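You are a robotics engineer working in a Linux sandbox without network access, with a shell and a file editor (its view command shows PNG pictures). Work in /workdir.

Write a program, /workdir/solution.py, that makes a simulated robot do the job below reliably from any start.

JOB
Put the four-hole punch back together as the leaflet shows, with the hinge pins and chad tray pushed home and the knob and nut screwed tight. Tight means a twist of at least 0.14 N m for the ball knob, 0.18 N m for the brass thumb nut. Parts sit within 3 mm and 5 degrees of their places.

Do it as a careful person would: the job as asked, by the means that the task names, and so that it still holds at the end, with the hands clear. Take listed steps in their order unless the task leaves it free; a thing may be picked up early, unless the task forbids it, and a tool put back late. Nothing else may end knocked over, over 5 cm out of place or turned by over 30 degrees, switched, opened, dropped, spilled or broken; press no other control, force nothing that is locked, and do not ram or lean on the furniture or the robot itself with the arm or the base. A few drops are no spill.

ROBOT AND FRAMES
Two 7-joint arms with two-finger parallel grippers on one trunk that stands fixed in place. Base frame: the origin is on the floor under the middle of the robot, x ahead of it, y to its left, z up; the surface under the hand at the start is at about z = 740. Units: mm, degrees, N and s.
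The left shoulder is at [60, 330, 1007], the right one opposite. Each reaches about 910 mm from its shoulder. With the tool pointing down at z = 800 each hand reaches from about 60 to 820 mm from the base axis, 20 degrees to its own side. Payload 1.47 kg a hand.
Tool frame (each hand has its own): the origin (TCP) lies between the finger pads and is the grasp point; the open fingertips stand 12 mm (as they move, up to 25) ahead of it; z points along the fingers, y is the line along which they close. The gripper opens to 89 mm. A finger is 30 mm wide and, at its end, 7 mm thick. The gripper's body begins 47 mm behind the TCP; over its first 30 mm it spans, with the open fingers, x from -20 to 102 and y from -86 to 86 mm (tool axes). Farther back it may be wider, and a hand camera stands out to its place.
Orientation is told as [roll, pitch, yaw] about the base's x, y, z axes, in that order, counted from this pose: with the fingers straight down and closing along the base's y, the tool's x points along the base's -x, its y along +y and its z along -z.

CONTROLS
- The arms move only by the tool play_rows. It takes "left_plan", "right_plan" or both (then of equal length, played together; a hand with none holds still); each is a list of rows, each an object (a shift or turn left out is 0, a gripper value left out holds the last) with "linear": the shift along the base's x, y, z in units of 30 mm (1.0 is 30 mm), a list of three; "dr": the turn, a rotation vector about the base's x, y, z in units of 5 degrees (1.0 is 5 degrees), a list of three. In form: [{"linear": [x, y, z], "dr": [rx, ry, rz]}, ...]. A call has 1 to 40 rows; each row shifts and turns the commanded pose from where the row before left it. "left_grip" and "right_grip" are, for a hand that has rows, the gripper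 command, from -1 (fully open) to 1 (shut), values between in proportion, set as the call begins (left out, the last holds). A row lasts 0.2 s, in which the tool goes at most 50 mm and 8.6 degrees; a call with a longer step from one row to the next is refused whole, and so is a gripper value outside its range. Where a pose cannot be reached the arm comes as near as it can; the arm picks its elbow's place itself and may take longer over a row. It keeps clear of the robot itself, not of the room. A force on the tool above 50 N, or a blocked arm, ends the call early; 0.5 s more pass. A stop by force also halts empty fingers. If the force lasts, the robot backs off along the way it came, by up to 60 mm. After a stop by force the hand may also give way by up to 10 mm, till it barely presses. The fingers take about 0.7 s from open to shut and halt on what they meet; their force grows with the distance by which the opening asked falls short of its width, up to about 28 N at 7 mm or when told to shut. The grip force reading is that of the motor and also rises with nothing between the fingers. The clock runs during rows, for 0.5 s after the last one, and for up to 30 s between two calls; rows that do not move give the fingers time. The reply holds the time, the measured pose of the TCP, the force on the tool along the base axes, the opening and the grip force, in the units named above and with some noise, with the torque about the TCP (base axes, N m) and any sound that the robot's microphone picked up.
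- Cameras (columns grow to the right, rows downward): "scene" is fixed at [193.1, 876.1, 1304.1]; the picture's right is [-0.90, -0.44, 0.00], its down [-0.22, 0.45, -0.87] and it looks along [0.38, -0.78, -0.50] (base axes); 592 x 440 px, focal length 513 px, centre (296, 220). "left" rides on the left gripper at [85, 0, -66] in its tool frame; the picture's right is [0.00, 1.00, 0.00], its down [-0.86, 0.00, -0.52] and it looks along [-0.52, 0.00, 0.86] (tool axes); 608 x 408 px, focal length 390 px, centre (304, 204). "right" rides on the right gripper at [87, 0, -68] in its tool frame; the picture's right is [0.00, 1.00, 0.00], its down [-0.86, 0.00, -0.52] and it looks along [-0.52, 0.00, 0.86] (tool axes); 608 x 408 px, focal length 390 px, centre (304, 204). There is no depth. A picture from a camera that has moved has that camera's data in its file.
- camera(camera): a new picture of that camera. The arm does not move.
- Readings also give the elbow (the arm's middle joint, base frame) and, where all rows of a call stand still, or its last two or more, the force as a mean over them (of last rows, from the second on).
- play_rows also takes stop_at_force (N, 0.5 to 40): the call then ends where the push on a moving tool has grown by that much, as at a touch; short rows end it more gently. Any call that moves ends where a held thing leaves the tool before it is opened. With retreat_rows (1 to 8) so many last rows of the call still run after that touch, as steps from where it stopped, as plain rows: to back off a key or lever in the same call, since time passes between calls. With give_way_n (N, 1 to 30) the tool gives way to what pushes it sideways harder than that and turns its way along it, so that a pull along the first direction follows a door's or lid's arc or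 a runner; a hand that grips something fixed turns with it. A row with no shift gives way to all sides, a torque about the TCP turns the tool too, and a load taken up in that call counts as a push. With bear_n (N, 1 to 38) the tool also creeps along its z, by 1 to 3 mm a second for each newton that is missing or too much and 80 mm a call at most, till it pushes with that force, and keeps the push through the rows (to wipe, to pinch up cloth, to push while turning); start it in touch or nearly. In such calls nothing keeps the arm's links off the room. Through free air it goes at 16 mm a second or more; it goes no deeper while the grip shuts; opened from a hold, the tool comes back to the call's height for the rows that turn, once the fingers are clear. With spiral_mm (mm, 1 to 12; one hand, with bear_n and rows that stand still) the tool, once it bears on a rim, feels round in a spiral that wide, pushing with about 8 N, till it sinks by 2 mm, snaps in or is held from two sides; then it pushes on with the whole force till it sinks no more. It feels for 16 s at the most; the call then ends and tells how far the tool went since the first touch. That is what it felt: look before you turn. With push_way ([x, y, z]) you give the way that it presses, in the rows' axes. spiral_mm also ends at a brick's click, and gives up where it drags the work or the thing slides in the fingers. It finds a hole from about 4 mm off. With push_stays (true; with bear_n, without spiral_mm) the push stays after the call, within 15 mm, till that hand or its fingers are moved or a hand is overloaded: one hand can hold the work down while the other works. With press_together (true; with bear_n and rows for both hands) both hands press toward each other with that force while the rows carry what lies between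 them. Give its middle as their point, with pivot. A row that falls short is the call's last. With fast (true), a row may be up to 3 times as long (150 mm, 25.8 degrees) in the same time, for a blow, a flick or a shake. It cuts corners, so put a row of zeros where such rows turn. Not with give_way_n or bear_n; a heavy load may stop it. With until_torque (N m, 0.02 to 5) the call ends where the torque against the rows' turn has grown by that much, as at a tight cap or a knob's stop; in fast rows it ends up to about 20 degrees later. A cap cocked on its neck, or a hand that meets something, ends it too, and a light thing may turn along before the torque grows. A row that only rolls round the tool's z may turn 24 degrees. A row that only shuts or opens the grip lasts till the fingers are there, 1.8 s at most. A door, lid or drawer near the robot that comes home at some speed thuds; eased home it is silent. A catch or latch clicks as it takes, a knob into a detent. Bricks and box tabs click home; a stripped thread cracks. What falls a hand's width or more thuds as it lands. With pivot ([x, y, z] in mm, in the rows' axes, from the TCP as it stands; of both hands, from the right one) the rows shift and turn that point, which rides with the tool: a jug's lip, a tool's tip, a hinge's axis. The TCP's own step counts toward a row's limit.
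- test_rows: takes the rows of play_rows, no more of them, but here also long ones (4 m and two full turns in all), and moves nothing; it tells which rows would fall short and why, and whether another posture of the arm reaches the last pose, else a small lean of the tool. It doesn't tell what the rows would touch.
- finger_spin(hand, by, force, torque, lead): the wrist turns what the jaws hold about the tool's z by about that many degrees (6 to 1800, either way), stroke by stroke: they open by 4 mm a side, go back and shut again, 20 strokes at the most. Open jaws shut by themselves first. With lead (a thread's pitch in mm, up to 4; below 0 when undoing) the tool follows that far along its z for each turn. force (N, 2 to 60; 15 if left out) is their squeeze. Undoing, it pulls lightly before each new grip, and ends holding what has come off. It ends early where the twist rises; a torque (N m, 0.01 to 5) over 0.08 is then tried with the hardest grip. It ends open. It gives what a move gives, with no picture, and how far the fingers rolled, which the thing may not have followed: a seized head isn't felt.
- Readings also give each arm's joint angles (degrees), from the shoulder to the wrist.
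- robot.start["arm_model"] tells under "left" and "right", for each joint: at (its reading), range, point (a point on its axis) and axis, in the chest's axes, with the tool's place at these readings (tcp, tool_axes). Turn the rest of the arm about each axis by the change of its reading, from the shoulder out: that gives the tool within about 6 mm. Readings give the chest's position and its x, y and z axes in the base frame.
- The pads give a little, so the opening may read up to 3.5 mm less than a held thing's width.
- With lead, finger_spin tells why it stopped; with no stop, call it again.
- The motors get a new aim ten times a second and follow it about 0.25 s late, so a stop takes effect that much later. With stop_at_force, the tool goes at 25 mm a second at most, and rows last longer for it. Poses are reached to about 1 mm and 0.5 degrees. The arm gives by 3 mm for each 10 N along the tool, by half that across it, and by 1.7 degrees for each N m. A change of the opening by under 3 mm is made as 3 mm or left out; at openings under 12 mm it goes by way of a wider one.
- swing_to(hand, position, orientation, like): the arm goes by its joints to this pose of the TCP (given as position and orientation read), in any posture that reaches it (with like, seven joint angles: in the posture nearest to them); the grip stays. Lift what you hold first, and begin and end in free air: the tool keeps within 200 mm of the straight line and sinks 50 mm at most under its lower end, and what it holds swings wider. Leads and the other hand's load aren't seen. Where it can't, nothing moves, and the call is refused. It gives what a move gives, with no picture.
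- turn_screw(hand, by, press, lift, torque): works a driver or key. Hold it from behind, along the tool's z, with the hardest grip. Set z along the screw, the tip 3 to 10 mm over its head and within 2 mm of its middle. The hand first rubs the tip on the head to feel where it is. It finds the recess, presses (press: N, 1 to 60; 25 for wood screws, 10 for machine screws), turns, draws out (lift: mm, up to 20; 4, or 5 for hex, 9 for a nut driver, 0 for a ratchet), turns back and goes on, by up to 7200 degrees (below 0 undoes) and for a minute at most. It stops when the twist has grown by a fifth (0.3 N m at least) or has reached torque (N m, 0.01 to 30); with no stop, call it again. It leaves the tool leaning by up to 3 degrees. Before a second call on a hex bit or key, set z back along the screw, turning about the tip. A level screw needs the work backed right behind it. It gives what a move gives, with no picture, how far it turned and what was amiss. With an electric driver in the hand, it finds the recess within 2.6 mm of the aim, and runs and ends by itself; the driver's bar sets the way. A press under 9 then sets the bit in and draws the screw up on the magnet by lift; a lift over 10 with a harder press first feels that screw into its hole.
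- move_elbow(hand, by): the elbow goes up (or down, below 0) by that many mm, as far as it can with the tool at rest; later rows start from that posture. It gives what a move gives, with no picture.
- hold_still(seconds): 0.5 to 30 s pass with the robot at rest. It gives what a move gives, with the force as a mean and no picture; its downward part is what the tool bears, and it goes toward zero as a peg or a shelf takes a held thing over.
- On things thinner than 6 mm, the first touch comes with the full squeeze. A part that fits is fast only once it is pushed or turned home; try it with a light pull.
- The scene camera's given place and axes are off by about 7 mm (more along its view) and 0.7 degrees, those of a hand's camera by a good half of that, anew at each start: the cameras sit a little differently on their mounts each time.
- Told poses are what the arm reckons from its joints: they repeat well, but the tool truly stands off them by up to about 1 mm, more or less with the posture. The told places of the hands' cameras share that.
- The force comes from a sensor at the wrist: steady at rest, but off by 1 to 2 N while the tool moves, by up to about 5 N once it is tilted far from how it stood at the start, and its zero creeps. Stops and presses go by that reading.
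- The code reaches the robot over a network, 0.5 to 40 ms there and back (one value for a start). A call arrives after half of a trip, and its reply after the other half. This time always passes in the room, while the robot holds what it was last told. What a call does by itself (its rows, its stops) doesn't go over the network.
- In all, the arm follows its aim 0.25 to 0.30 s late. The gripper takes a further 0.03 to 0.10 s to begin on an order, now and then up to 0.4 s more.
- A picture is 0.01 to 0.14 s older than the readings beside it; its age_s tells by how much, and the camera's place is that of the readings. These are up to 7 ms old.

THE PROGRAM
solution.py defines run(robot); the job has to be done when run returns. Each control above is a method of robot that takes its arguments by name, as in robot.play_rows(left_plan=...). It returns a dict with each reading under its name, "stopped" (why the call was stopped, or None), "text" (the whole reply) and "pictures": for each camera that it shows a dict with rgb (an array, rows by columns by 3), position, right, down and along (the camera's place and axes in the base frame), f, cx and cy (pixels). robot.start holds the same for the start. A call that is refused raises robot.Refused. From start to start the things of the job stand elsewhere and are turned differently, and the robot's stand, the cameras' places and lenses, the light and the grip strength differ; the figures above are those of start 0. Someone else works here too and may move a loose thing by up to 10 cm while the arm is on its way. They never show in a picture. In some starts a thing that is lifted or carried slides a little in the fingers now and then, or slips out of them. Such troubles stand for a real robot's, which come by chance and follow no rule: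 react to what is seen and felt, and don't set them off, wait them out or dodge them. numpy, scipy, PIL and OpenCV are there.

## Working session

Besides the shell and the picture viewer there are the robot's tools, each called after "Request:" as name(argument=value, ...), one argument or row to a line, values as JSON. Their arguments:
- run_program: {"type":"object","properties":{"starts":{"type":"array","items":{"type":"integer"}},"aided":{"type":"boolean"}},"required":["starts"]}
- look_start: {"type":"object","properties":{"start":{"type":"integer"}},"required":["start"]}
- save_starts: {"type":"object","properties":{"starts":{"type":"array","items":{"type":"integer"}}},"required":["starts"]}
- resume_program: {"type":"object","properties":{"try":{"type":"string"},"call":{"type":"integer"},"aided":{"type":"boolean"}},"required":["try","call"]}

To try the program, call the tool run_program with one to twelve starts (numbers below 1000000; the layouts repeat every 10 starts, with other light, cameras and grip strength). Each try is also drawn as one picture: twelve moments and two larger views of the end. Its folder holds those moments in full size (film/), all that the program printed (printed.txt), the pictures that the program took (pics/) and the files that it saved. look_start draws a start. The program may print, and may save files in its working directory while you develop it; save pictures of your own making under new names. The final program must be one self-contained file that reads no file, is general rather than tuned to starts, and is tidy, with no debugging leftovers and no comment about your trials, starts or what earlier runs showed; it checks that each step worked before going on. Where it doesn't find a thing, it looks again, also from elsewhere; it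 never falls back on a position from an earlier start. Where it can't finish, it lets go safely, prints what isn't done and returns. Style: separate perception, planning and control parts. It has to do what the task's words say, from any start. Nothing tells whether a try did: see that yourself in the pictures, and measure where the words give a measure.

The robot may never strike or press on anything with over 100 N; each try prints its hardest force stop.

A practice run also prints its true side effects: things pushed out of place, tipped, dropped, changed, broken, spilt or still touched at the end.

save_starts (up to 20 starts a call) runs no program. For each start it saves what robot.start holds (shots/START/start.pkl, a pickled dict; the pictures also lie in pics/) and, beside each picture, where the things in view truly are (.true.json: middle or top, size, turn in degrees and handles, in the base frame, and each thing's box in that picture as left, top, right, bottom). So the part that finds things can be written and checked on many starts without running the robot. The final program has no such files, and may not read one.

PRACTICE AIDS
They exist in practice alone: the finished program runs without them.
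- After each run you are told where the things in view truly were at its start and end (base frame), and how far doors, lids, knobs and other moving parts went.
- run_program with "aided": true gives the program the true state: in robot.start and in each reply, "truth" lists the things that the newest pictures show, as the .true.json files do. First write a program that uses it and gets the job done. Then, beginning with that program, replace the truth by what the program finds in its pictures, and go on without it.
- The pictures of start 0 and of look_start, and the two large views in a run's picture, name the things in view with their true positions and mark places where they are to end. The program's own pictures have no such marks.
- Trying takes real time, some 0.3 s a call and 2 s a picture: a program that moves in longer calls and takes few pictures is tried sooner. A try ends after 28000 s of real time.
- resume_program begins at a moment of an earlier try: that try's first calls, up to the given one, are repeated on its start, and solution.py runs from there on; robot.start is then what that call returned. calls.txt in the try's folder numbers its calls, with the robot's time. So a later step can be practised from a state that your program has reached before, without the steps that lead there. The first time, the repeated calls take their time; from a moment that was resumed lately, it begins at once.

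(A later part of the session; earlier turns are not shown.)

```bash
cd /workdir/dev; cat src/50_job.py src/60_run.py
```

```text
# ======================================================================================
# Control: getting about and looking round
# ======================================================================================

class Surveyor:
    """Moves the hands through free air, one at a time, and keeps the scene up to date."""

    def __init__(self, robot):
        self.link = Link(robot)
        self.arms = [Arm(self.link, name) for name in ("right", "left")]
        self.scene = self.planner = None
        self.focus = None  # where the hands last worked
        self.inspected = []  # the odd spots that were looked into in the present step

    def go(self, arm, pose, rest=2):
        for other in self.arms:
            if other is not arm:
                self.park(other)
        self.travel(arm, pose, rest)

    def travel(self, arm, pose, rest):
        arm.raise_elbow()
        for last_try in (False, True):
            poses = self.planner.route(arm, pose) if self.planner else [pose]
            if poses and (last_try or arm.could_follow(poses)):
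                arm.parked = False
                return arm.move(*poses, stride=25 if arm.load else 40, rest=rest)
            if not last_try and (poses or self.planner.clear_above(arm, arm.aim, 1)):
                arm.untangle()
        arm.give_up("has no clear way", pose)

    def park(self, arm):
        if not arm.parked:
            self.travel(arm, arm.berth, 0)
            arm.parked = True

    def look_at(self, arm, point, span, yaw, pitch, unlike=()):
        """A list with a view of the point, or an empty one if the camera cannot get there."""
        tool = self.planner.vantage(arm, point, span, yaw, pitch, unlike)
        if tool is None:
            return []
        self.go(arm, tool)
        if arm.opening < 80:
            arm.open_to(89)
        return [arm.look()]

    def begin_scene(self, bed):
        self.scene = Scene(Thing(BED, bed, BED.rests[0]))
        self.planner = Planner(self.scene, self.arms)

    def explore(self):
        """Finds the bed, corrects the cameras by it, and finds all else on the table."""
        views = []
        for x, y in ((420, 110), (380, 260), (480, 40)):
            for arm in reversed(self.arms):
                self.go(arm, tool_pose((x, y * arm.reach.side, 1040), 0, 15))
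                views.append(arm.look())
                views[-1].learn_table()
            bed = spot_bed(views, USUAL_TABLE)
            if bed is None:
                continue
            self.begin_scene(bed)
            self.scene.things.append(Thing(STAND, bed @ frame(60)))
            close = []
            for arm in self.arms:
                close += self.views_of_bed(arm)
                views += self.views_of_table(arm)
            bed = calibrate(close, BED.shape, bed)
            if edge_score(BED.shape, bed, close) > 0.42:
                self.begin_scene(bed)
                return self.scene.update(views + close[::3], bed[:3, 3], np.array([380, 660]))
        raise Lost("the bed is not to be seen")

    def views_of_bed(self, arm):
        side, bed = arm.reach.side, self.scene.bed.pose
        for y, span, yaw, pitch in ((60, 330, 0, 5), (80, 260, 50, 10), (90, 240, 0, -15)):
            yield from self.look_at(arm, carry(bed, (0, side * y, 30)), span, side * yaw, pitch)

    def views_of_table(self, arm):
        side, bed = arm.reach.side, self.scene.bed.pose
        for x, y in ((-170, 110), (0, 200), (100, 290), (90, 450), (-170, 400)):
            point = carry(bed, (x, side * y, 0))
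            yield from self.look_at(arm, point, 400, bearing(point - arm.reach.shoulder), 15)

    def nearer_arm(self, point):
        return min(self.arms, key=lambda arm: np.linalg.norm(point - arm.reach.shoulder))

    def views_of(self, point, span):
        """Views of a point from three sides."""
        arm = self.nearer_arm(point)
        ahead, views = bearing(point - arm.reach.shoulder), []
        for turn, pitch in ((10, 20), (40, 0), (110, 5)):
            views += self.look_at(arm, point, span, ahead + arm.reach.side * turn, pitch, views)
        return views

    def survey(self, point):
        """Looks at the table round a point, and there for the parts that are missing."""
        point = np.array([point[0], point[1], self.scene.table])
        views = self.views_of(point, 340)
        if not views:
            return
        self.scene.follow_bed(views)
        self.scene.update(views, point, 220)
        for kind in self.scene.missing():
            chart = self.scene.odd_chart(kind, views, point, 220)
            if not self.scene.look_for_lying(kind, chart):
                self.inspect(kind, self.scene.leads(chart.odd_spots(range(10, 65, 6)), 0.07)[:2])

    def inspect(self, kind, leads):
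        """Takes a closer look at the leads, till a part of that kind is found."""
        for point in leads:
            if all(np.linalg.norm((point - other)[:2]) > 15 for other in self.inspected):
                chart = self.scene.odd_chart(kind, self.views_of(point, 250), point, 60)
                for nearby in self.scene.leads(chart.odd_spots(range(6, 80, 4)), 0.05)[:1]:
                    if self.scene.look_for_leaning(kind, chart, nearby):
                        return
                self.inspected.append(point)

    def find(self, kind):
        """The loose parts of that kind; searches the whole table if none is known."""
        for x, y in ((-410, 0), (-410, 240), (-110, 245), (-200, 460), (-410, 480), (-560, 240),
                     (-560, 0), (-560, -240), (-410, -240), (-110, -245), (-200, -460), (-410, -480)):
            if self.scene.loose(kind):
                break
            self.survey(carry(self.scene.wall, (x, y, 0)))
        if not self.scene.loose(kind):
            raise Lost(f"no loose {kind.name} is to be seen")
        # Seats are filled from the right, so parts far from the left arm are used up first.
        return sorted(self.scene.loose(kind), key=lambda thing: (
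            thing.spot[2, 3] < self.scene.table + 1,
            -np.linalg.norm(thing.centre - self.arms[1].reach.shoulder)))


# ======================================================================================
# Control: taking and setting down parts
# ======================================================================================

class Handler(Surveyor):
    """Picks parts up, sets them down, and gets out of trouble."""

    def line_up(self, kind, goal):
        """A part and its transfer to the goal. If need be, it is first laid down anew."""
        for _ in range(6):
            thing, plan = self.choose(self.find(kind), goal)
            if plan is None:
                self.drag(thing)
            elif plan.rest:
                self.set_down(self.pick(thing, plan), plan.put @ plan.grasp.held, plan.rest)
            else:
                return thing, plan
        raise Trouble(f"the {kind.name} does not come to lie well")

    def choose(self, things, goal):
        """The first of the things that is easy to bring to the goal, or else the easiest."""
        options = []
        for thing in things:
            plan = self.planner.transfer(thing, goal)
            if plan and plan.cost < EASY:
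                return thing, plan
            options.append((plan.cost if plan else np.inf, thing))
        for slide, (_, thing) in itertools.product((0, SLIDE), sorted(options, key=first)):
            plan = self.planner.transfer(thing, goal, self.planner.halts(thing), slide)
            if plan:
                return thing, plan
        return things[0], None

    def drag(self, thing):
        """Slides a part out of a tight place, under the tips of shut fingers."""
        self.focus, plan = thing.centre, self.planner.drag(thing)
        if plan is None:
            self.scene.dismiss(thing)
            raise Trouble(f"no hand can bring the {thing.kind.name} there")
        arm, tool, shift = plan
        arm.open_to(0)
        self.approach(arm, shifted(tool, 30 * UP))
        arm.feel(shifted(tool, -8 * UP), 3, 1.4)
        arm.setbacks.append(tool)
        goal = shifted(arm.aim, shift - 2.5 * UP)
        arm.play(arm.rows([shifted(arm.aim, -2.5 * UP), goal], 3), stop_at_force=FIRM)
        arm.aim, arm.way_out = arm.pose, shifted(arm.pose, 30 * UP)
        self.withdraw(arm)
        self.survey(thing.centre)

    def pick(self, thing, plan):
        """Looks at the part from close by, and grips it; gives the arm."""
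        arm, offset = plan.arm, inverse(thing.pose) @ plan.pick
        self.focus = thing.centre
        arm.open_to(plan.opening)
        above = shifted(plan.pick, plan.slide + (120 if thing.kind.large else LIFT) * UP)
        self.go(arm, self.planner.overlook(arm, above, thing.centre))
        if not self.scene.confirms(thing, arm.look()):
            raise Trouble(f"the {thing.kind.name} is not where it was")
        tool = thing.pose @ offset
        self.approach(arm, shifted(tool, plan.slide if plan.slide.any() else 30 * UP), rest=0)
        if arm.feel(tool, 5, 5):
            raise Trouble("the fingers met something")
        error = inverse(arm.pose) @ tool
        arm.open_to(0)
        if not -4 < arm.opening - plan.grasp.width < 2:
            arm.open_to(plan.opening)
            self.scene.dismiss(thing)
            raise Trouble(f"the fingers missed the {thing.kind.name}")
        self.scene.things.remove(thing)
        arm.load, arm.way_out = thing, None
        arm.resting = inverse(thing.spot) @ tool @ plan.grasp.held
        error = frame(error[0, 3], 0, error[2, 3], pitch=np.degrees(error[0, 2]))
        arm.grasp, arm.held = plan.grasp, error @ plan.grasp.held
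        if plan.slide.any():
            arm.move(shifted(arm.aim, plan.slide), stride=6)
        return arm

    def approach(self, arm, pose, rest=2):
        """Goes to where close work begins, and notes that as the way out of it."""
        self.go(arm, pose, rest)
        arm.way_out = pose

    def withdraw(self, arm):
        pose, arm.way_out = arm.way_out, None
        if pose is not None:
            arm.move(pose, stride=15, rest=2)

    def study_load(self, arm):
        """Finds how the load sits in the fingers; gives the view."""
        view = arm.look()
        arm.held = self.scene.fit_load(arm.load, arm.held, arm.grasp.pinch, view)
        return view

    def set_down(self, arm, pose, rest):
        """Carries the load to that pose on the table, and leaves it there."""
        arm.lift()
        tool = pose @ inverse(arm.grasp.held)
        self.approach(arm, shifted(tool, LIFT * UP))
        self.focus = pose[:3, 3]
        self.study_load(arm)
        if self.planner.admits(arm, pose @ inverse(arm.held)):
            tool = pose @ inverse(arm.held)
            arm.move(shifted(tool, LIFT * UP), shifted(tool, 20 * UP))
        depth = min(12, self.planner.headroom(tool, arm.opening) + 6)
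        arm.feel(shifted(tool, -depth * UP), 4, 2.5)
        thing = self.let_go(arm)
        thing.pose, thing.rest = pose, rest
        self.scene.things.append(thing)
        self.withdraw(arm)

    def let_go(self, arm):
        arm.open_to(arm.opening + RELEASE_PLAY + 1)
        thing, arm.load = arm.load, None
        return thing

    def empty_hands(self):
        """Backs out of close work, and sets down whatever is still held."""
        for arm in self.arms:
            if arm.load and not arm.holds():
                arm.load, self.focus = None, arm.pose[:3, 3]
            self.withdraw(arm)
            if arm.load:
                self.set_down(arm, self.planner.put_aside(arm), arm.load.rest)

    def take_stock(self):
        """Looks at the place where things went wrong, and on the bed for what is missing."""
        self.survey(self.focus)
        for y in (-80, 80):
            if self.scene.missing():
                self.survey(carry(self.scene.bed.pose, (-20, y, 0)))

    def stand_down(self):
        """Ends with both hands empty and away from the work."""
        for _ in range(3):
            with contextlib.suppress(Trouble):
                self.empty_hands()
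                for arm in self.arms:
                    self.park(arm)
                return


# ======================================================================================
# Control: the steps of the leaflet
# ======================================================================================

FIRM = 14.0  # N, to push a part home without pushing the bed away

# Where to try when a part is blocked: across and along the line on which the fingers close.
ROUND_ABOUT = ([(0, 0), (1.2, 0), (-1.2, 0)], [(0, 0), (0, 1.2), (0, -1.2)], [(2.4, 0), (-2.4, 0)])
UP_AND_DOWN = [(z, 0) for z in (0, 0.5, -0.5, 1, -1, 0.25, -0.25, 1.5, -1.5, 2, -2)]
SIDE_TO_SIDE = [(0, y) for y in (0, 1.2, -1.2, 2.4, -2.4)]


class Job(Handler):
    """Fills the seats in the order of the leaflet."""

    def __init__(self, robot):
        super().__init__(robot)
        self.done = []

    def persist(self, step):
        """Does a step, and does it over after trouble."""
        self.inspected.clear()
        if self.scene:
            self.scene.mirages.clear()
        for arm in self.arms:
            arm.setbacks.clear()
        for attempt in range(8):
            try:
                if attempt:
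                    self.recover()
                return step()
            except Trouble as trouble:
                print(f"Trouble: {trouble}.")
        raise Lost("the same step failed again and again")

    def recover(self):
        """Gets ready to go on after trouble."""
        self.empty_hands()
        if self.focus is not None:
            self.check_next_seat()
            self.check_springs()
            self.take_stock()

    def near_focus(self, seat):
        return np.linalg.norm(self.scene.pose_of(seat)[:2, 3] - self.focus[:2]) < 70

    def check_springs(self):
        """A spring that has been knocked off is to be fitted again."""
        for seat in leaflet():
            if (seat.kind is SPRING and seat.name in self.done and self.near_focus(seat)
                    and not self.scene.fitted(seat.name.replace(SPRING.name, PIN.name))
                    and not self.looks_fitted(self.nearer_arm(self.focus), seat)):
                self.scene.things.remove(self.scene.fitted(seat.name))
                self.done.remove(seat.name)

    def check_next_seat(self):
        """A part that was lost right over its seat may have fallen into it."""
        seat = self.left_to_do()[0]
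        if (seat.kind in self.scene.missing() and self.near_focus(seat)
                and not self.scene.fitted(seat.name)):
            self.scene.put_in(Thing(seat.kind, None), seat)
            if not self.looks_fitted(self.nearer_arm(self.focus), seat, seat.thread, 0.42):
                self.scene.things.remove(self.scene.fitted(seat.name))

    def left_to_do(self):
        return [seat for seat in leaflet() if seat.name not in self.done]

    def assemble(self):
        for _ in range(2 * len(leaflet())):
            if self.left_to_do():
                self.persist(self.fill_next)

    def fill_next(self):
        seat = self.left_to_do()[0]
        if not self.scene.fitted(seat.name):
            (self.start_tray if seat.kind is TRAY else self.install)(seat)
        if seat.thread:
            self.tighten(seat)
        if seat.kind is TRAY:
            self.push_tray(seat)
        self.done.append(seat.name)

    def install(self, seat):
        """Brings a part to its seat and puts it in; a knob or nut, as far as its thread."""
        goal = self.planner.goal_of(seat)
        thing, plan = self.line_up(seat.kind, goal)
        arm, way, hover = plan.arm, -unit(goal.back), shifted(plan.put, goal.back)
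        twin = inverse(goal.pose) @ plan.put @ plan.grasp.held
        proud = seat.thread
        ahead = 2 * self.scene.bed.pose[:3, 0] * (seat.kind is LEVER)
        arm.open_to(plan.opening)
        self.go(arm, self.planner.overlook(arm, hover, goal.pose[:3, 3] + goal.back / 2))
        overview = arm.look()
        self.pick(thing, plan).lift()
        self.go(arm, shifted(hover, -12 * way))
        self.study_load(arm)
        for offsets in ROUND_ABOUT:
            tool = goal.pose @ twin @ inverse(arm.held)
            if not self.planner.admits(arm, tool):
                raise Trouble(f"the {seat.name} has turned too far in the fingers")
            self.approach(arm, shifted(tool, goal.back))
            self.scene.refit(seat, [overview, self.study_load(arm)])
            self.focus = goal.pose[:3, 3]
            if self.scene.bed.evidence < -0.05:
                raise Trouble("the bed is not where it was")
            pose = shifted(self.scene.pose_of(seat) @ twin, -proud * way - ahead)
            if self.insert(arm, pose @ inverse(arm.held), way, seat.depth - proud, offsets,
                           3.5 if proud else 6):
                break
            self.withdraw(arm)
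        else:
            arm.setbacks.append(plan.put)
            raise Trouble(f"the {seat.name} does not go in")
        if seat.kind is HINGE_PIN:
            arm.feel(shifted(arm.aim, 25 * way), FIRM, 1.4)
        self.scene.put_in(self.let_go(arm), seat)
        if seat.kind is LEVER:
            middle = shifted(arm.aim, ahead)
            arm.feel(shifted(middle, 10 * ahead), 8, 1.5)
            arm.move(middle)
        arm.way_out = shifted(arm.aim, 40 * UP)
        self.withdraw(arm)
        if not self.looks_fitted(arm, seat, proud):
            self.scene.things.remove(thing)
            raise Trouble(f"the {seat.name} is not in its seat")

    def insert(self, arm, tool, way, depth, offsets, force, overshoot=12.0):
        """Leads the load along the way till the tool is at that pose; tells if it got there.

        Where it is blocked, it backs off and tries again, to the side to which it was
        pushed or else at the next offset.
        """
        sides = np.array([np.cross(way, tool[:3, 1]), tool[:3, 1]])
        offsets = list(np.array(offsets) @ sides)
        offset, short, free = offsets.pop(0), depth, None
        for _ in range(len(offsets) + 4):
            arm.move(shifted(tool, offset - (short + 3) * way))
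            free = arm.force if free is None else free
            arm.feel(shifted(tool, offset + overshoot * way), force, 1.4)
            short = (tool[:3, 3] - arm.pose[:3, 3]) @ way
            push = sides @ (arm.force - free) @ sides
            if short < (2.5 if arm.load.kind in (SPRING, LEVER, STOP, TRAY) else 3.5):
                return True
            if np.linalg.norm(push) > 1 and overshoot:
                offset = offset + 0.8 * unit(push)
            elif offsets:
                offset = offsets.pop(0)
            else:
                break
        return False

    def looks_fitted(self, arm, seat, proud=0.0, least=0.3):
        """Whether the part is seen in its seat, from where the hand is or from elsewhere."""
        def views():
            yield arm.look()
            for yaw in (10, 60):
                yield from self.look_at(arm, middle, 220, arm.reach.side * yaw, 0)

        middle = self.scene.fitted(seat.name).centre
        return any(self.scene.shows_fitted(seat, view, proud, least) for view in views())

    def tighten(self, seat):
        """Turns the knob or nut, stroke by stroke, till it stands the full torque twice."""
        thing = self.scene.fitted(seat.name)
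        grasp = grasps(seat.kind)[0]
        wide = grasp.width + RELEASE_PLAY
        plan = self.planner.wrench((thing.pose @ inverse(grasp.held))[:3, 3] + UP, wide, thing)
        if plan is None:
            raise Trouble(f"no hand can turn the {seat.name}")
        arm, tool, stroke = plan
        arm.open_to(wide)
        self.approach(arm, shifted(tool @ frame(yaw=stroke / 2), 30 * UP), rest=0)
        if arm.feel(tool @ frame(yaw=stroke / 2), 5, 5):
            raise Trouble("the fingers met something")
        arm.open_to(0)
        if abs(arm.opening - grasp.width) > 3:
            arm.open_to(wide)
            self.scene.things.remove(thing)
            raise Trouble(f"the fingers missed the {seat.name}")
        centred = shifted(arm.aim, (arm.pose[:3, 3] - arm.aim[:3, 3]) * [1, 1, 0])
        arm.open_to(wide)
        arm.move(centred)
        angle, turned = stroke / 2, 0
        stages = [(0.12, 22), (0.28, 2), (0.28, 2)]
        while stages and turned < 12 * 360:
            arm.roll(-angle, wide)
            torque, step = stages[0]
            angle, stopped = arm.roll(stroke, 0, step, until_torque=torque)
            turned += angle
            if stopped:
                stages.pop(0)
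        arm.roll(stroke / 2 - angle, wide)
        self.withdraw(arm)
        if stages or not self.looks_fitted(arm, seat, seat.thread / 4):
            raise Trouble(f"the {seat.name} does not screw home")

    def start_tray(self, seat):
        """Lays the tray before the bed, takes it anew, and leads it in corner first."""
        doorstep = self.planner.doorstep(seat)
        self.set_down(self.pick(*self.line_up(TRAY, doorstep)), doorstep.pose, TRAY.rests[0])
        goal = self.planner.goal_of(seat)
        arm, way = self.pick(*self.line_up(TRAY, goal)), -unit(goal.back)
        level = arm.load.pose[2, 3] + SLOT_FLOOR + 0.4
        self.scene.refit(seat, [arm.last_view])
        mouth = self.scene.pose_of(seat) @ frame(-seat.depth)
        mouth[2, 3] = level

        def tool(depth, skew):
            return (mouth @ frame(seat.depth + depth, yaw=skew) @ frame(-seat.depth)
                    @ inverse(arm.held))

        arm.move(tool(-DOORSTEP, 0))
        arm.way_out = arm.aim
        for depth, skew, reach, offsets in ((3, 3, 10, UP_AND_DOWN), (16, 3, 9, SIDE_TO_SIDE),
                                            (seat.depth - TRAY_LEFT_OUT, 0, 8, SIDE_TO_SIDE)):
            if not self.insert(arm, tool(depth, skew), way, reach, offsets, 3, overshoot=0):
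                raise Trouble(f"the {seat.name} does not go in")
            mouth = shifted(mouth, np.cross(way, np.cross(
                arm.aim[:3, 3] - tool(depth, skew)[:3, 3], way)))
        self.scene.put_in(self.let_go(arm), seat, TRAY_LEFT_OUT)
        arm.way_out = shifted(arm.aim, -30 * way)
        self.withdraw(arm)

    def push_tray(self, seat):
        """Pushes the tray home by the end of its tab, with shut fingers."""
        tray, way = self.scene.fitted(seat.name), self.scene.bed.pose[:3, 0]
        end = carry(self.scene.pose_of(seat), (TAB_END, 0, 14))
        arm, tool = self.planner.prod(end, way, tray)
        if arm is None:
            raise Trouble(f"no hand can push the {seat.name}")
        self.approach(arm, shifted(tool, -(TRAY_LEFT_OUT + 12) * way))
        arm.open_to(0)
        arm.feel(shifted(tool, 25 * way), FIRM, 2)
        short = (tool[:3, 3] - arm.pose[:3, 3]) @ way
        self.withdraw(arm)
        tray.pose = shifted(self.scene.pose_of(seat), -short * way)
        if short > 2.5 and not self.looks_fitted(arm, seat):
            raise Trouble(f"the {seat.name} does not go home")


def run(robot):
    job = Job(robot)
    try:
        job.persist(job.explore)
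        job.assemble()
    except Lost as reason:
        print(f"Giving up: {reason}.")
    finally:
        job.stand_down()
        left = ", ".join(seat.name for seat in job.left_to_do())
        print(f"Not done: {left}." if left else "The punch is assembled.")
```

```bash
cd /workdir/dev; cat src/35_plan.py src/40_arm.py
```

```text
# ======================================================================================
# Planning: grasps, viewpoints and routes
# ======================================================================================

Grasp = namedtuple("Grasp", "cost held width pinch")
Transfer = namedtuple("Transfer", "cost arm grasp pick opening slide put rest")
Wrench = namedtuple("Wrench", "arm tool stroke")

# back: the shift to where the part comes from; sight: the way in which the camera had best
# look; coaxial: the hand has to be on the part's axis; cants: how far the fingers may lean
# sideways against the part's faces, which is harmless as long as the part is loose;
# drop: how far over the table it may be let go, if a finger gets there first;
# slide: how far the fingers go level, under what hangs over the part.
Goal = namedtuple("Goal", "pose back sight coaxial cants drop slide",
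                  defaults=(None, False, (0,), 0, 0))

AWKWARD = 20.0  # no stance of higher cost is used
EASY, HOPELESS = 12.0, 100.0  # costs of transfers
SLIDE = 55.0
RELEASE_PLAY = 7.0
HOVER = 8.0
LIFT = 55.0  # clears every loose part, also one that has been moved unseen
LANE = -110.0  # the line in front of the bed along which parts are carried
DOORSTEP = 52.0  # from the bed to where the tray can be set down clear of the knob
TRAY_LEFT_OUT = 36.0  # the knob is in the hand's way from there on, unless it only pushes


@lru_cache(maxsize=None)
def grasps(kind):
    """The ways to hold a part, the plainest first.

    `held` is the part's pose in the tool's frame, and `pinch` where the pads touch it.
    """
    result = []
    for rank, (grip, width, depth) in enumerate(kind.grips):
        for flip, lean, aside, share in itertools.product(
                (0,) if kind.round else (0, 180), range(-180, 180, 10),
                (0, -6, 6, -11, 11, -13.5, 13.5), (1, 0.55)):
            pinch = frame(aside, 0, fingertip(width) - share * depth)
            held = pinch @ inverse(grip @ tool_pose((0, 0, 0), flip, lean))
            cost = rank + min(abs(lean), 60) / 20 + (aside / 9) ** 2 + 3 * (1 - share)
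            result.append(Grasp(cost, held, width, pinch))
    return sorted(result, key=first)


class Site:
    """The stances, or tool poses, in which the hands could hold a thing at a goal.

    `bounds` holds the least cost for each arm and grasp. Nearness to other things is slow
    to reckon, so it is counted in only for those that are asked for.
    """

    def __init__(self, planner, thing, goal, rest=None):
        self.planner, self.thing, self.goal, self.rest = planner, thing, goal, rest
        self.grasps, self.chosen = grasps(thing.kind), {}
        plainness, held, widths, pinch = map(np.array, zip(*self.grasps))
        square = goal.pose @ thing.kind.twins @ np.linalg.inv(held)[:, None]
        slope = np.linalg.norm((goal.pose @ inverse(rest.pose))[:2, 2]) if rest else 0
        usable = ((np.abs(square[..., 2, 1]) < 0.03 + slope)
                  & (angle_between(square[..., :3, 2], -UP) < (71 if goal.drop else 65)))
        if goal.coaxial:
            usable[(held[:, 2, 2] > -0.999) | (np.abs(held[:, 0, 3]) > 0.1)] = False
        index = np.nonzero(usable)[0]
        tools = np.vstack([square[usable] @ (pinch @ frame(roll=cant) @ np.linalg.inv(pinch))[index]
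                           for cant in goal.cants])
        cant, index = np.repeat(np.abs(goal.cants), len(index)), np.tile(index, len(goal.cants))
        cost = plainness[index] / 2 + cant / 2 + (angle_between(tools[:, :3, 2], -UP) / 30) ** 2
        if goal.sight is not None:
            cost += (wrap(bearing(-tools[:, :3, 0]) - bearing(goal.sight)) / 70) ** 2
        for width in set(widths):
            drop = (widths[index] == width) * beyond(1 + cant / 7, planner.headroom(tools, width))
            cost += np.where(drop > goal.drop, np.inf, drop / 2)
        self.tools, self.index, self.costs = tools, index, []
        self.slides = -goal.slide * tools[:, :3, 2] * [1, 1, 0.2]
        self.bounds = np.full((len(planner.arms), len(self.grasps)), np.inf)
        for arm, bounds in zip(planner.arms, self.bounds):
            strain = np.maximum(arm.reach.strain(tools),
                                arm.reach.strain(shifted(tools, self.slides + goal.back)))
            self.costs.append(cost + strain + arm.reluctance(tools)
                              + beyond(arm.reach.posture(tools).twist, 0) / 200 + 0.15 * arm.parked)
            np.minimum.at(bounds, index, np.where(self.costs[-1] < AWKWARD, self.costs[-1], np.inf))

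    def nearness(self, hand, i, width, play, limit):
        """The cost of the nearness to other things on the way to a stance, up to the limit."""
        arm, back, slide, gap = self.planner.arms[hand], self.goal.back, self.slides[i], 9.0
        way = [(0, play), (0, 0)] + [(share * slide, play) for share in (0.5, 1) if slide.any()]
        for shift, slack in way + [(slide + up, play) for up in (back / 2, back, back + 30 * UP)]:
            if crowding(gap) < limit:
                gap = self.planner.clearance(arm, shifted(self.tools[i], shift), width + slack,
                                             gap, self.thing)
        if slide.any() and crowding(gap) < limit and not self.planner.slides(self.thing, slide):
            return np.inf
        return crowding(gap)

    def choose(self, hand, number):
        """Finds the best clear stance, and the opening for it, for that arm and grasp."""
        grasp, costs, least, best = self.grasps[number], self.costs[hand], AWKWARD, None
        plays = ((8, 0.5), (16, 0)) if self.rest else ((RELEASE_PLAY, 0),)
        opened = fingers(round(grasp.width + 6))
        if gap_between(self.thing.shape, grasp.held, opened, np.eye(4), 2) > 1.2:
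            for i in sorted(np.flatnonzero(self.index == number), key=costs.item):
                for play, extra in plays:
                    cost = costs[i] + self.nearness(hand, i, grasp.width, play, least - costs[i])
                    if cost >= least:
                        break
                    if cost + extra < least:
                        least = cost + extra
                        best = self.tools[i], grasp.width + play, self.slides[i]
        self.chosen[hand, number] = best
        self.bounds[hand, number] = least if best else np.inf

    def least_cost(self):
        """The cost of the best clear stance."""
        leg = self.leg_to(self)
        return leg.cost / 2 if leg else np.inf

    def leg_to(self, other):
        """The best transfer, with one hand and one grasp, to the other site, or None."""
        while True:
            totals = self.bounds + other.bounds
            key = hand, number = np.unravel_index(totals.argmin(), totals.shape)
            unchecked = [site for site in (self, other) if key not in site.chosen]
            if totals[key] == np.inf:
                return None
            if not unchecked:
                return Transfer(totals[key], self.planner.arms[hand], self.grasps[number],
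                                *self.chosen[key], other.chosen[key][0], other.rest)
            unchecked[0].choose(hand, number)


def first_leg(takes, puts):
    """The first leg of the cheapest way from the first site to the last, or None.

    What is set down at puts[i] can be taken anew at takes[i + 1]. Legs count as clear
    until they lie on the cheapest way and are looked into.
    """
    def bound(take, put):
        return 1 + (take.bounds + put.bounds).min()

    costs, legs = np.array([[bound(take, put) for put in puts] for take in takes]), {}
    while True:
        graph = np.pad(costs, ((0, 1), (1, 0)), constant_values=np.inf)
        totals, onward = dijkstra(graph.T, indices=len(puts), return_predecessors=True)
        if totals[0] > HOPELESS:
            return None
        here = 0
        while (here, onward[here] - 1) in legs:
            here = onward[here]
        if here == len(puts):
            return legs[0, onward[0] - 1]._replace(cost=totals[0])
        there = onward[here] - 1
        legs[here, there] = takes[here].leg_to(puts[there])
        costs[here] = [bound(takes[here], put) for put in puts]
        costs[:, there] = [bound(take, puts[there]) for take in takes]


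def crowding(gap):
    """The cost of passing other things so closely."""
    return (9 - gap) ** 2 / 16 if gap > 1.2 else np.inf


class Planner:
    """Chooses poses that are in reach, and clear of the scene and of the other, parked hand."""

    def __init__(self, scene, arms):
        self.scene, self.arms = scene, arms

    def admits(self, arm, tool):
        """Whether the hand can let go of its load at that pose."""
        opening = arm.opening + RELEASE_PLAY
        return (arm.reach.passable(tool) and tool[2, 2] < -0.4 and self.headroom(tool, opening) > -1
                and self.clearance(arm, tool, opening, 1, arm.load) > -1)

    def clearance(self, arm, tool, opening, limit, skip=None):
        """How far the hand and its load stay from everything else, up to the limit."""
        own = [(fingers(round(opening)), tool), (HAND, tool)]
        if arm.load and arm.load is not skip:
            own.append((arm.load.shape, tool @ arm.held))
        limit = min(limit, *(self.scene.wall_gap(*body) for body in own))
        obstacles = [(thing.shape, thing.pose) for thing in self.scene.things if thing is not skip]
        obstacles += [(HAND, other.berth) for other in self.arms if other is not arm]
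        for body, obstacle in itertools.product(own, obstacles):
            limit = gap_between(*body, *obstacle, limit)
            if limit <= 0:
                break
        return limit

    def clear_above(self, arm, tool, margin):
        return all(self.clearance(arm, shifted(tool, z * UP), arm.opening, margin) >= margin
                   for z in (0, 25, 50, 75))

    def headroom(self, tool, opening, arm=None):
        """The height over the table of the fingers, of the hand less a margin, and of any load."""
        bodies = [(fingers(round(opening)), tool), (HAND, shifted(tool, -8 * UP))]
        if arm and arm.load:
            bodies.append((arm.load.shape, tool @ arm.held))
        return np.min([(pose[..., 2, :3] @ shape.corners.T).min(-1) + pose[..., 2, 3]
                       for shape, pose in bodies], axis=0) - self.scene.table

    def goal_of(self, seat):
        bed = self.scene.bed.pose
        way = bed[:3, :3] @ seat.way
        out = TRAY_LEFT_OUT * (seat.kind is TRAY)
        return Goal(shifted(self.scene.pose_of(seat), -out * way), (out - seat.depth - HOVER) * way,
                    bed[:3, 0] if way[2] < -0.5 else way, seat.thread > 0)

    def doorstep(self, seat):
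        """The goal on the table from which the tray is led into its slot."""
        return Goal(self.scene.pose_of(seat) @ frame(-seat.depth - DOORSTEP, 0, -SLOT_FLOOR),
                    LIFT * UP)

    def free_spots(self, thing, count=6):
        """Points on the table with room round them, well apart; those for both hands first."""
        others = [other for other in self.scene.things if other is not thing]
        spots, chosen = [], []
        for point in grid(330, 20) + [400, 0, self.scene.table]:
            if self.scene.in_the_open(point[None], 70):
                column = [point + 8 * UP, point + 70 * UP]
                room = min(other.shape.gap(carry(inverse(other.pose), column), thing.shape.radius + 35)
                           for other in others)
                spots.append((np.hypot(point[0] - 420, point[1]) / 5 - room, point))
        for _, point in sorted(spots, key=first):
            if all(np.linalg.norm(point - other) > 70 for other in chosen):
                chosen.append(point)
        return chosen[:count]

    def halts(self, thing):
        """Poses on the table, each with its rest, where the thing could be taken anew."""
        steady = thing.kind.rests[1:] if thing.kind is PIN else thing.kind.rests
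        for point, rest in itertools.product(self.free_spots(thing), steady):
            for yaw in range(0, 1 if rest.round else 360, 45):
                there = Thing(thing.kind, frame(*point, yaw=yaw) @ rest.pose)
                if all(there.gap_to(other, 10) >= 10
                       for other in self.scene.things if other is not thing):
                    yield there.pose, rest

    def site_of(self, thing, shift=0, slide=0):
        """The site at which a loose thing is taken, where it lies or after a shift."""
        cants = (0,) if thing.kind.large else (0, 7, -7)
        goal = Goal(shifted(thing.pose, shift), LIFT * UP, cants=cants, slide=slide)
        return Site(self, thing, goal, thing.rest)

    def transfer(self, thing, goal, halts=(), slide=0):
        """The first leg of the best way for the thing to the goal, with the whole way's cost."""
        takes, puts, drop = [self.site_of(thing, 0, slide)], [], 0 if thing.kind.large else 10
        for pose, rest in halts:
            puts.append(Site(self, thing, Goal(pose, LIFT * UP, drop=drop), rest))
            takes.append(Site(self, thing, Goal(pose, LIFT * UP), rest))
        return first_leg(takes, puts + [Site(self, thing, goal)])

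    def put_aside(self, arm):
        """A pose on the table for the load, in which it rests the way that it did before."""
        options = []
        for point, yaw in itertools.product(self.free_spots(arm.load), range(0, 360, 30)):
            pose = frame(*point, yaw=yaw) @ arm.resting
            tool = pose @ inverse(arm.grasp.held)
            cost = arm.reach.strain(shifted(tool, LIFT * UP)) + arm.reluctance(tool)
            cost -= self.clearance(arm, tool, arm.opening + RELEASE_PLAY, 12)
            options.append((cost + arm.reach.posture(tool).twist / 200, pose))
        return min(options, key=first)[1]

    def wrench(self, axis, opening, thing):
        """The arm, and its pose at the start of the longest stroke round an upright axis."""
        tools = [tool_pose(axis, -yaw) for yaw in range(0, 360, 5)]
        options = []
        for arm in self.arms:
            free = [15 < arm.reach.posture(tool).twist < 320 and arm.reach.strain(tool) < np.inf
                    and self.clearance(arm, tool, opening, 3, thing) >= 3 for tool in tools]
            for i, tool in enumerate(tools):
                stroke = 5 * (len(list(itertools.takewhile(bool, (free * 2)[i:i + 36]))) - 1)
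                merit = (stroke * (0.7 if arm.parked else 1)
                         - abs(arm.reach.posture(tool).twist - 170) / 100)
                options.append((merit, Wrench(arm, tool, stroke)))
        best = max(options, key=first)[1]
        return best if best.stroke >= 15 else None

    def prod(self, point, way, skip):
        """The arm and the tool pose that push a point level, with the corner of shut fingers."""
        options = []
        for arm, tilt, sense in itertools.product(self.arms, (30, 34, 38), (1, -1)):
            tool = tool_pose((0, 0, 0), bearing(sense * way), -sense * tilt)
            tool[:3, 3] = point - carry(tool, (-16 * sense, 0, fingertip(0)))
            gap = self.clearance(arm, tool, 0, 9, skip)
            cost = arm.reach.strain(shifted(tool, -50 * way)) + (9 - gap) ** 2 / 16
            if gap > 1 and self.headroom(tool, 0) > 1 and cost < np.inf:
                options.append((cost + np.linalg.norm(turn_between(arm.aim, tool)) / 90, arm, tool))
        return min(options, key=first)[1:] if options else (None, None)

    def slides(self, thing, shift):
        """Whether the thing can be shifted so, and then lifted, without running into others."""
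        def gap(step):
            there = Thing(thing.kind, shifted(thing.pose, step + 1.5 * UP))
            return min([0] + [there.gap_to(other, 0) for other in self.scene.near(thing)])

        steps = [share * shift for share in (0.2, 0.4, 0.7)] + [shift + z * UP for z in (0, 30, 60)]
        return min(map(gap, steps)) > gap(0) - 1.5

    def escapes(self, thing):
        """The free shifts that would make a thing easier to take, the best first."""
        now, options = self.site_of(thing).least_cost(), []
        for shift in np.vstack([circle(25, sides=12), circle(50, sides=16)]):
            if self.slides(thing, shift):
                cost = self.site_of(thing, shift).least_cost()
                if cost < now - 0.5:
                    options.append((cost + shift @ self.scene.bed.pose[:3, 0] / 12, shift))
        return [shift for _, shift in sorted(options, key=first)]

    def drag(self, thing):
        """The arm, the pose of its shut fingers on top of the thing, and the shift; or None."""
        corners = carry(thing.pose, thing.shape.corners)
        top, options = corners[corners[:, 2] > corners[:, 2].max() - 1.5].mean(0), []
        for arm, yaw, (tilt, aside) in itertools.product(self.arms, range(0, 360, 15), (
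                (0, 0), (0, 11), (0, -11), (15, -16), (-15, 16), (35, -16), (-35, 16))):
            tool = tool_pose(top, yaw, tilt) @ frame(-aside, 0, -fingertip(0))
            cost = arm.reach.strain(tool) + arm.reluctance(tool) + (abs(tilt) + abs(aside)) / 10
            if cost < np.inf and self.headroom(tool, 0) > 2:
                options.append((cost + crowding(self.clearance(arm, tool, 0, 9, thing)), arm, tool))
        for shift, (cost, arm, tool) in itertools.product(self.escapes(thing),
                                                          sorted(options, key=first)):
            way = [shifted(tool, step) for step in (LIFT * UP, 30 * UP, shift / 2, shift,
                                                    shift + 30 * UP)]
            if cost < AWKWARD and all(arm.reach.passable(pose)
                                      and self.clearance(arm, pose, 0, 2, thing) >= 2
                                      for pose in way):
                return arm, tool, shift
        return None

    def overlook(self, arm, tool, point):
        """A pose near the given one, turned alike, whose camera looks steeply down at the point."""
        for share, rise in itertools.product((1, 0.6, 0), (0, 20, 40, 65)):
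            eye = shifted(tool, rise * UP) @ arm.camera.mount
            ray = eye[:3, :3] @ [0, -0.3, 1]
            spot = eye[:3, 3] + ray * (point[2] - eye[2, 3]) / ray[2]
            pose = shifted(tool, rise * UP + share * (point - spot))
            if arm.reach.strain(pose) < np.inf and self.clear_above(arm, pose, 8):
                return pose
        return tool

    def vantage(self, arm, point, span, yaw, pitch, unlike):
        """The tool pose, or None, from which the camera best sees the point from so far away.

        It is turned about as wished, and away from the places of the views in `unlike`.
        """
        options = []
        for turn, tilt in itertools.product(range(-180, 180, 15), range(-30, 31, 5)):
            tool = tool_pose((0, 0, 0), turn, tilt)
            tool[:3, 3] = point - carry(tool @ arm.camera.mount, (0, 0, span))
            cost, eye = arm.reach.strain(tool), (tool @ arm.camera.mount)[:3, 3]
            if cost < np.inf:
                cost += arm.reluctance(tool) + abs(tilt - pitch) / 10 + abs(wrap(turn - yaw)) / 30
                cost += sum(beyond(80, np.linalg.norm(eye - view.eye)) / 8 for view in unlike)
                options.append((cost + 3 * self.scene.screens(point, eye), tool))
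        return next((tool for _, tool in sorted(options, key=first)
                     if self.clearance(arm, tool, 89, 25) >= 25), None)

    def route(self, arm, goal):
        """Poses that lead the hand up, across and down to the goal, or None.

        A load goes by the front of the bed, where it is easy to get at if it falls.
        """
        ends, bed = (arm.aim, goal), self.scene.bed.pose
        inward = (arm.reach.shoulder + [330, 0, 0] - (arm.aim + goal)[:3, 3] / 2) * [1, 0, 0]
        detours = [(0, []), (40, [inward / 2] * 2), (80, [inward] * 2)]
        if arm.load and np.linalg.norm((goal - arm.aim)[:2, 3]) > 60:
            detours.insert(0, (-150, [-beyond((inverse(bed) @ end)[0, 3], LANE) * bed[:3, 0]
                                      for end in ends]))
        lowest = [end[2, 3] + LIFT - 3 - self.headroom(end, arm.opening, arm) for end in ends]
        above = [shifted(end, beyond(max(lowest), end[2, 3]) * UP) for end in ends]
        least, best = np.inf, None
        for margin, (cost, shifts) in itertools.product((14, 5, 1), detours):
            cost += 50 * (14 - margin)
            if cost < least:
                corners = [above[0], *map(shifted, above, shifts), above[1]]
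                rises, legs = zip(*self.raised_legs(arm, corners, margin))
                if cost + max(rises) < least:
                    least, best = cost + max(rises), [*itertools.chain(*legs), goal]
        return best

    def raised_legs(self, arm, corners, margin):
        """For each leg between the corners, the rise that keeps the margin, and its new ends."""
        def clear(pose):
            return (arm.reach.passable(pose)
                    and self.clearance(arm, pose, arm.opening, margin) >= margin)

        def options(steps):
            heights = steps[[0, -1], 2, 3]
            for rise in (0, 12, 30, 55, 85, 120, 160, 200, 250):
                lifts = np.linspace(*beyond(heights.min() + rise, heights), len(steps))
                raised = shifted(steps, np.outer(lifts, UP))
                if all(map(clear, raised)):
                    yield rise, raised[[0, -1]]

        done = 0
        for count in range(2, len(corners) + 1):
            steps = [corners[0], *arm.reach.path(corners[0], arm.last_joint, corners[1:count], 15)]
            yield next(options(np.array(steps[done:])), (np.inf, None))
            done = len(steps) - 1


# ======================================================================================
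# Control: the arms
# ======================================================================================

class Trouble(Exception):
    """A step did not work as meant."""


class Lost(Exception):
    """The job cannot be finished."""


class Link:
    """The robot's controls, with its newest readings."""

    def __init__(self, robot):
        self.robot = robot
        self.readings = robot.start

    def call(self, control, **arguments):
        try:
            reply = getattr(self.robot, control)(**arguments)
        except self.robot.Refused as refusal:
            raise Trouble(f"{control} was refused: {refusal}") from refusal
        if "left_position" in reply:
            self.readings = reply
        return reply


class Arm:
    """One arm with its gripper and camera. `aim` is the pose that it is told to hold."""

    ELBOW_UP = [60, -28, -30, 122, -14, 82, -143]

    def __init__(self, link, name):
        self.link, self.name = link, name
        start = link.robot.start
        shoulder = np.add(start["arm_model"][name]["point"][0], start["chest position"])
        self.reach = Reach(shoulder)
        self.camera = Camera(start["pictures"][name], self.pose)
        self.aim, self.readings_of_aim = self.pose, 1
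        self.load = self.resting = None  # the part in the fingers, and how it lay on its spot
        self.grasp = self.held = None  # how it was taken, and its pose in the tool's frame now
        self.setbacks = []  # poses that the arm could not get to in the present step
        self.way_out = self.last_view = None
        self.berth = tool_pose((330, 480 * self.reach.side, 1050), 60 * self.reach.side)
        self.parked = False

    def reading(self, what):
        return self.link.readings[f"{self.name}_{what}"]

    @property
    def pose(self):
        return frame(*self.reading("position"), *self.reading("orientation")) @ TOOL_DOWN

    @property
    def force(self):
        return np.array(self.reading("force"), float)

    @property
    def opening(self):
        return float(self.reading("width"))

    @property
    def last_joint(self):
        return self.reading("joint angles")[6]

    @property
    def sag(self):
        """How far the elbow is below its highest place."""
        return float(self.reach.posture(self.pose).elbow - self.reading("elbow")[2])

    def reluctance(self, tool):
        """A cost for poses like those that the arm could not get to."""
        return 4 * sum((np.linalg.norm((tool - pose)[..., :3, 3], axis=-1) < 140)
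                       & (np.abs(tool - pose)[..., :3, :3].max((-2, -1)) < 0.27)
                       for pose in self.setbacks)

    def look(self):
        reply = self.link.call("camera", camera=self.name)
        self.last_view = View(reply["pictures"][self.name], self.camera, self.opening)
        return self.last_view

    def rows(self, poses, stride):
        """The rows that lead through the poses, turning the way that the wrist can."""
        return self.rows_through(self.reach.path(self.aim, self.last_joint, poses, stride))

    def rows_through(self, steps):
        rows, last = [], self.aim
        for pose in steps:
            rows.append({"linear": ((pose[:3, 3] - last[:3, 3]) / 30).tolist(),
                         "dr": (turn_between(last, pose) / 5).tolist()})
            last = pose
        return rows

    def play(self, rows, **options):
        return self.link.call("play_rows", **{f"{self.name}_plan": rows}, **options)

    def grip(self, opening):
        return {f"{self.name}_grip": float(np.clip(1 - opening / 44.6, -1, 1))}

    def open_to(self, opening):
        self.play([{}], **self.grip(opening))

    def holds(self):
        return self.load is not None and self.opening > 4

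    def give_up(self, why, goal):
        self.aim, self.readings_of_aim = self.pose, 0
        if self.holds() or not self.load:
            self.setbacks.append(goal)
        raise Trouble(f"the {self.name} arm {why}")

    def could_follow(self, poses):
        """Whether the arm, from its present posture, would keep to a way through the poses."""
        steps = list(self.reach.path(self.aim, self.last_joint, poses, 40))
        rows = self.rows_through(steps[::-(1 + len(steps) // 41)][::-1]) or [{}]
        reply = self.link.call("test_rows", **{f"{self.name}_plan": rows})
        return f"{self.name} hand would fall short" not in reply

    def move(self, *poses, stride=40.0, rest=1):
        """Goes through free air by way of the poses, and rests for so many rows."""
        rows = self.rows(poses, stride) + [{}] * rest
        for start in range(0, len(rows), 40):
            stopped = self.play(rows[start:start + 40])["stopped"]
            if stopped:
                self.give_up(stopped, poses[-1])
        self.note_aim(poses[-1])

    def raise_elbow(self):
        """Brings the elbow back up if an awkward pose has left it low."""
        if self.sag > 50:
            with contextlib.suppress(Trouble):
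                self.link.call("move_elbow", hand=self.name, by=self.sag - 10)

    def untangle(self):
        """Rises as far as it can, and swings by its joints to its berth, elbow up."""
        inward = 60 * unit((self.berth - self.aim)[:3, 3] * [1, 1, 0])
        with contextlib.suppress(Trouble):
            self.move(shifted(self.aim, 50 * UP),
                      shifted(self.aim, inward + (self.berth - self.aim)[2, 3] * UP), stride=15)
        self.link.call("swing_to", hand=self.name, position=self.berth[:3, 3].tolist(),
                       orientation=tool_angles(self.berth).tolist(), like=self.ELBOW_UP)
        self.aim, self.readings_of_aim, self.parked = self.pose, 0, True

    def lift(self):
        self.move(shifted(self.aim, 25 * UP), stride=12, rest=0)

    def note_aim(self, meant):
        """Updates the aim from where the unloaded tool has come to rest."""
        shift, turn = self.pose[:3, 3] - meant[:3, 3], turn_between(meant, self.pose)
        if np.linalg.norm(shift) > 1.8 or np.linalg.norm(turn) > 1.0:
            self.readings_of_aim = 0
        self.readings_of_aim += 1
        share = max(1 / self.readings_of_aim, 0.25)
        self.aim = shifted(meant, share * shift)
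        self.aim[:3, :3] = Rotation.from_rotvec(share * turn, True).as_matrix() @ meant[:3, :3]
        if np.linalg.norm(shift) > 8 or np.linalg.norm(turn) > 5:
            self.give_up("fell short of its aim", meant)

    def feel(self, goal, force, stride):
        """Goes toward the goal till something pushes back with that force; tells if it did."""
        rows, way = self.rows([goal], stride), unit(goal[:3, 3] - self.aim[:3, 3])
        for start in range(0, len(rows), 40):
            stopped = self.play(rows[start:start + 40], stop_at_force=force)["stopped"]
            if stopped and "as much as was asked" not in stopped:
                self.give_up(stopped, goal)
            if stopped:
                self.aim = shifted(goal, way * ((self.pose[:3, 3] - goal[:3, 3]) @ way))
                return True
        self.note_aim(goal)
        return False

    def roll(self, angle, opening, step=22.0, **options):
        """Sets the opening and rolls the hand; tells how far, and if the torque stopped it."""
        angle = np.clip(angle, -38 * step, 38 * step)
        count = int(abs(angle) / step) + 1
        row = {"dr": (self.aim[:3, 2] * angle / count / 5).tolist()}
        stopped = self.play([{}] + [row] * count, **self.grip(opening), **options)["stopped"]
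        if stopped and "torque grew" not in stopped:
            self.give_up(stopped, self.aim)
        if stopped:
            angle = bearing((inverse(self.aim) @ self.pose)[:3, 0])
        self.aim = self.aim @ frame(yaw=angle)
        return angle, bool(stopped)
```

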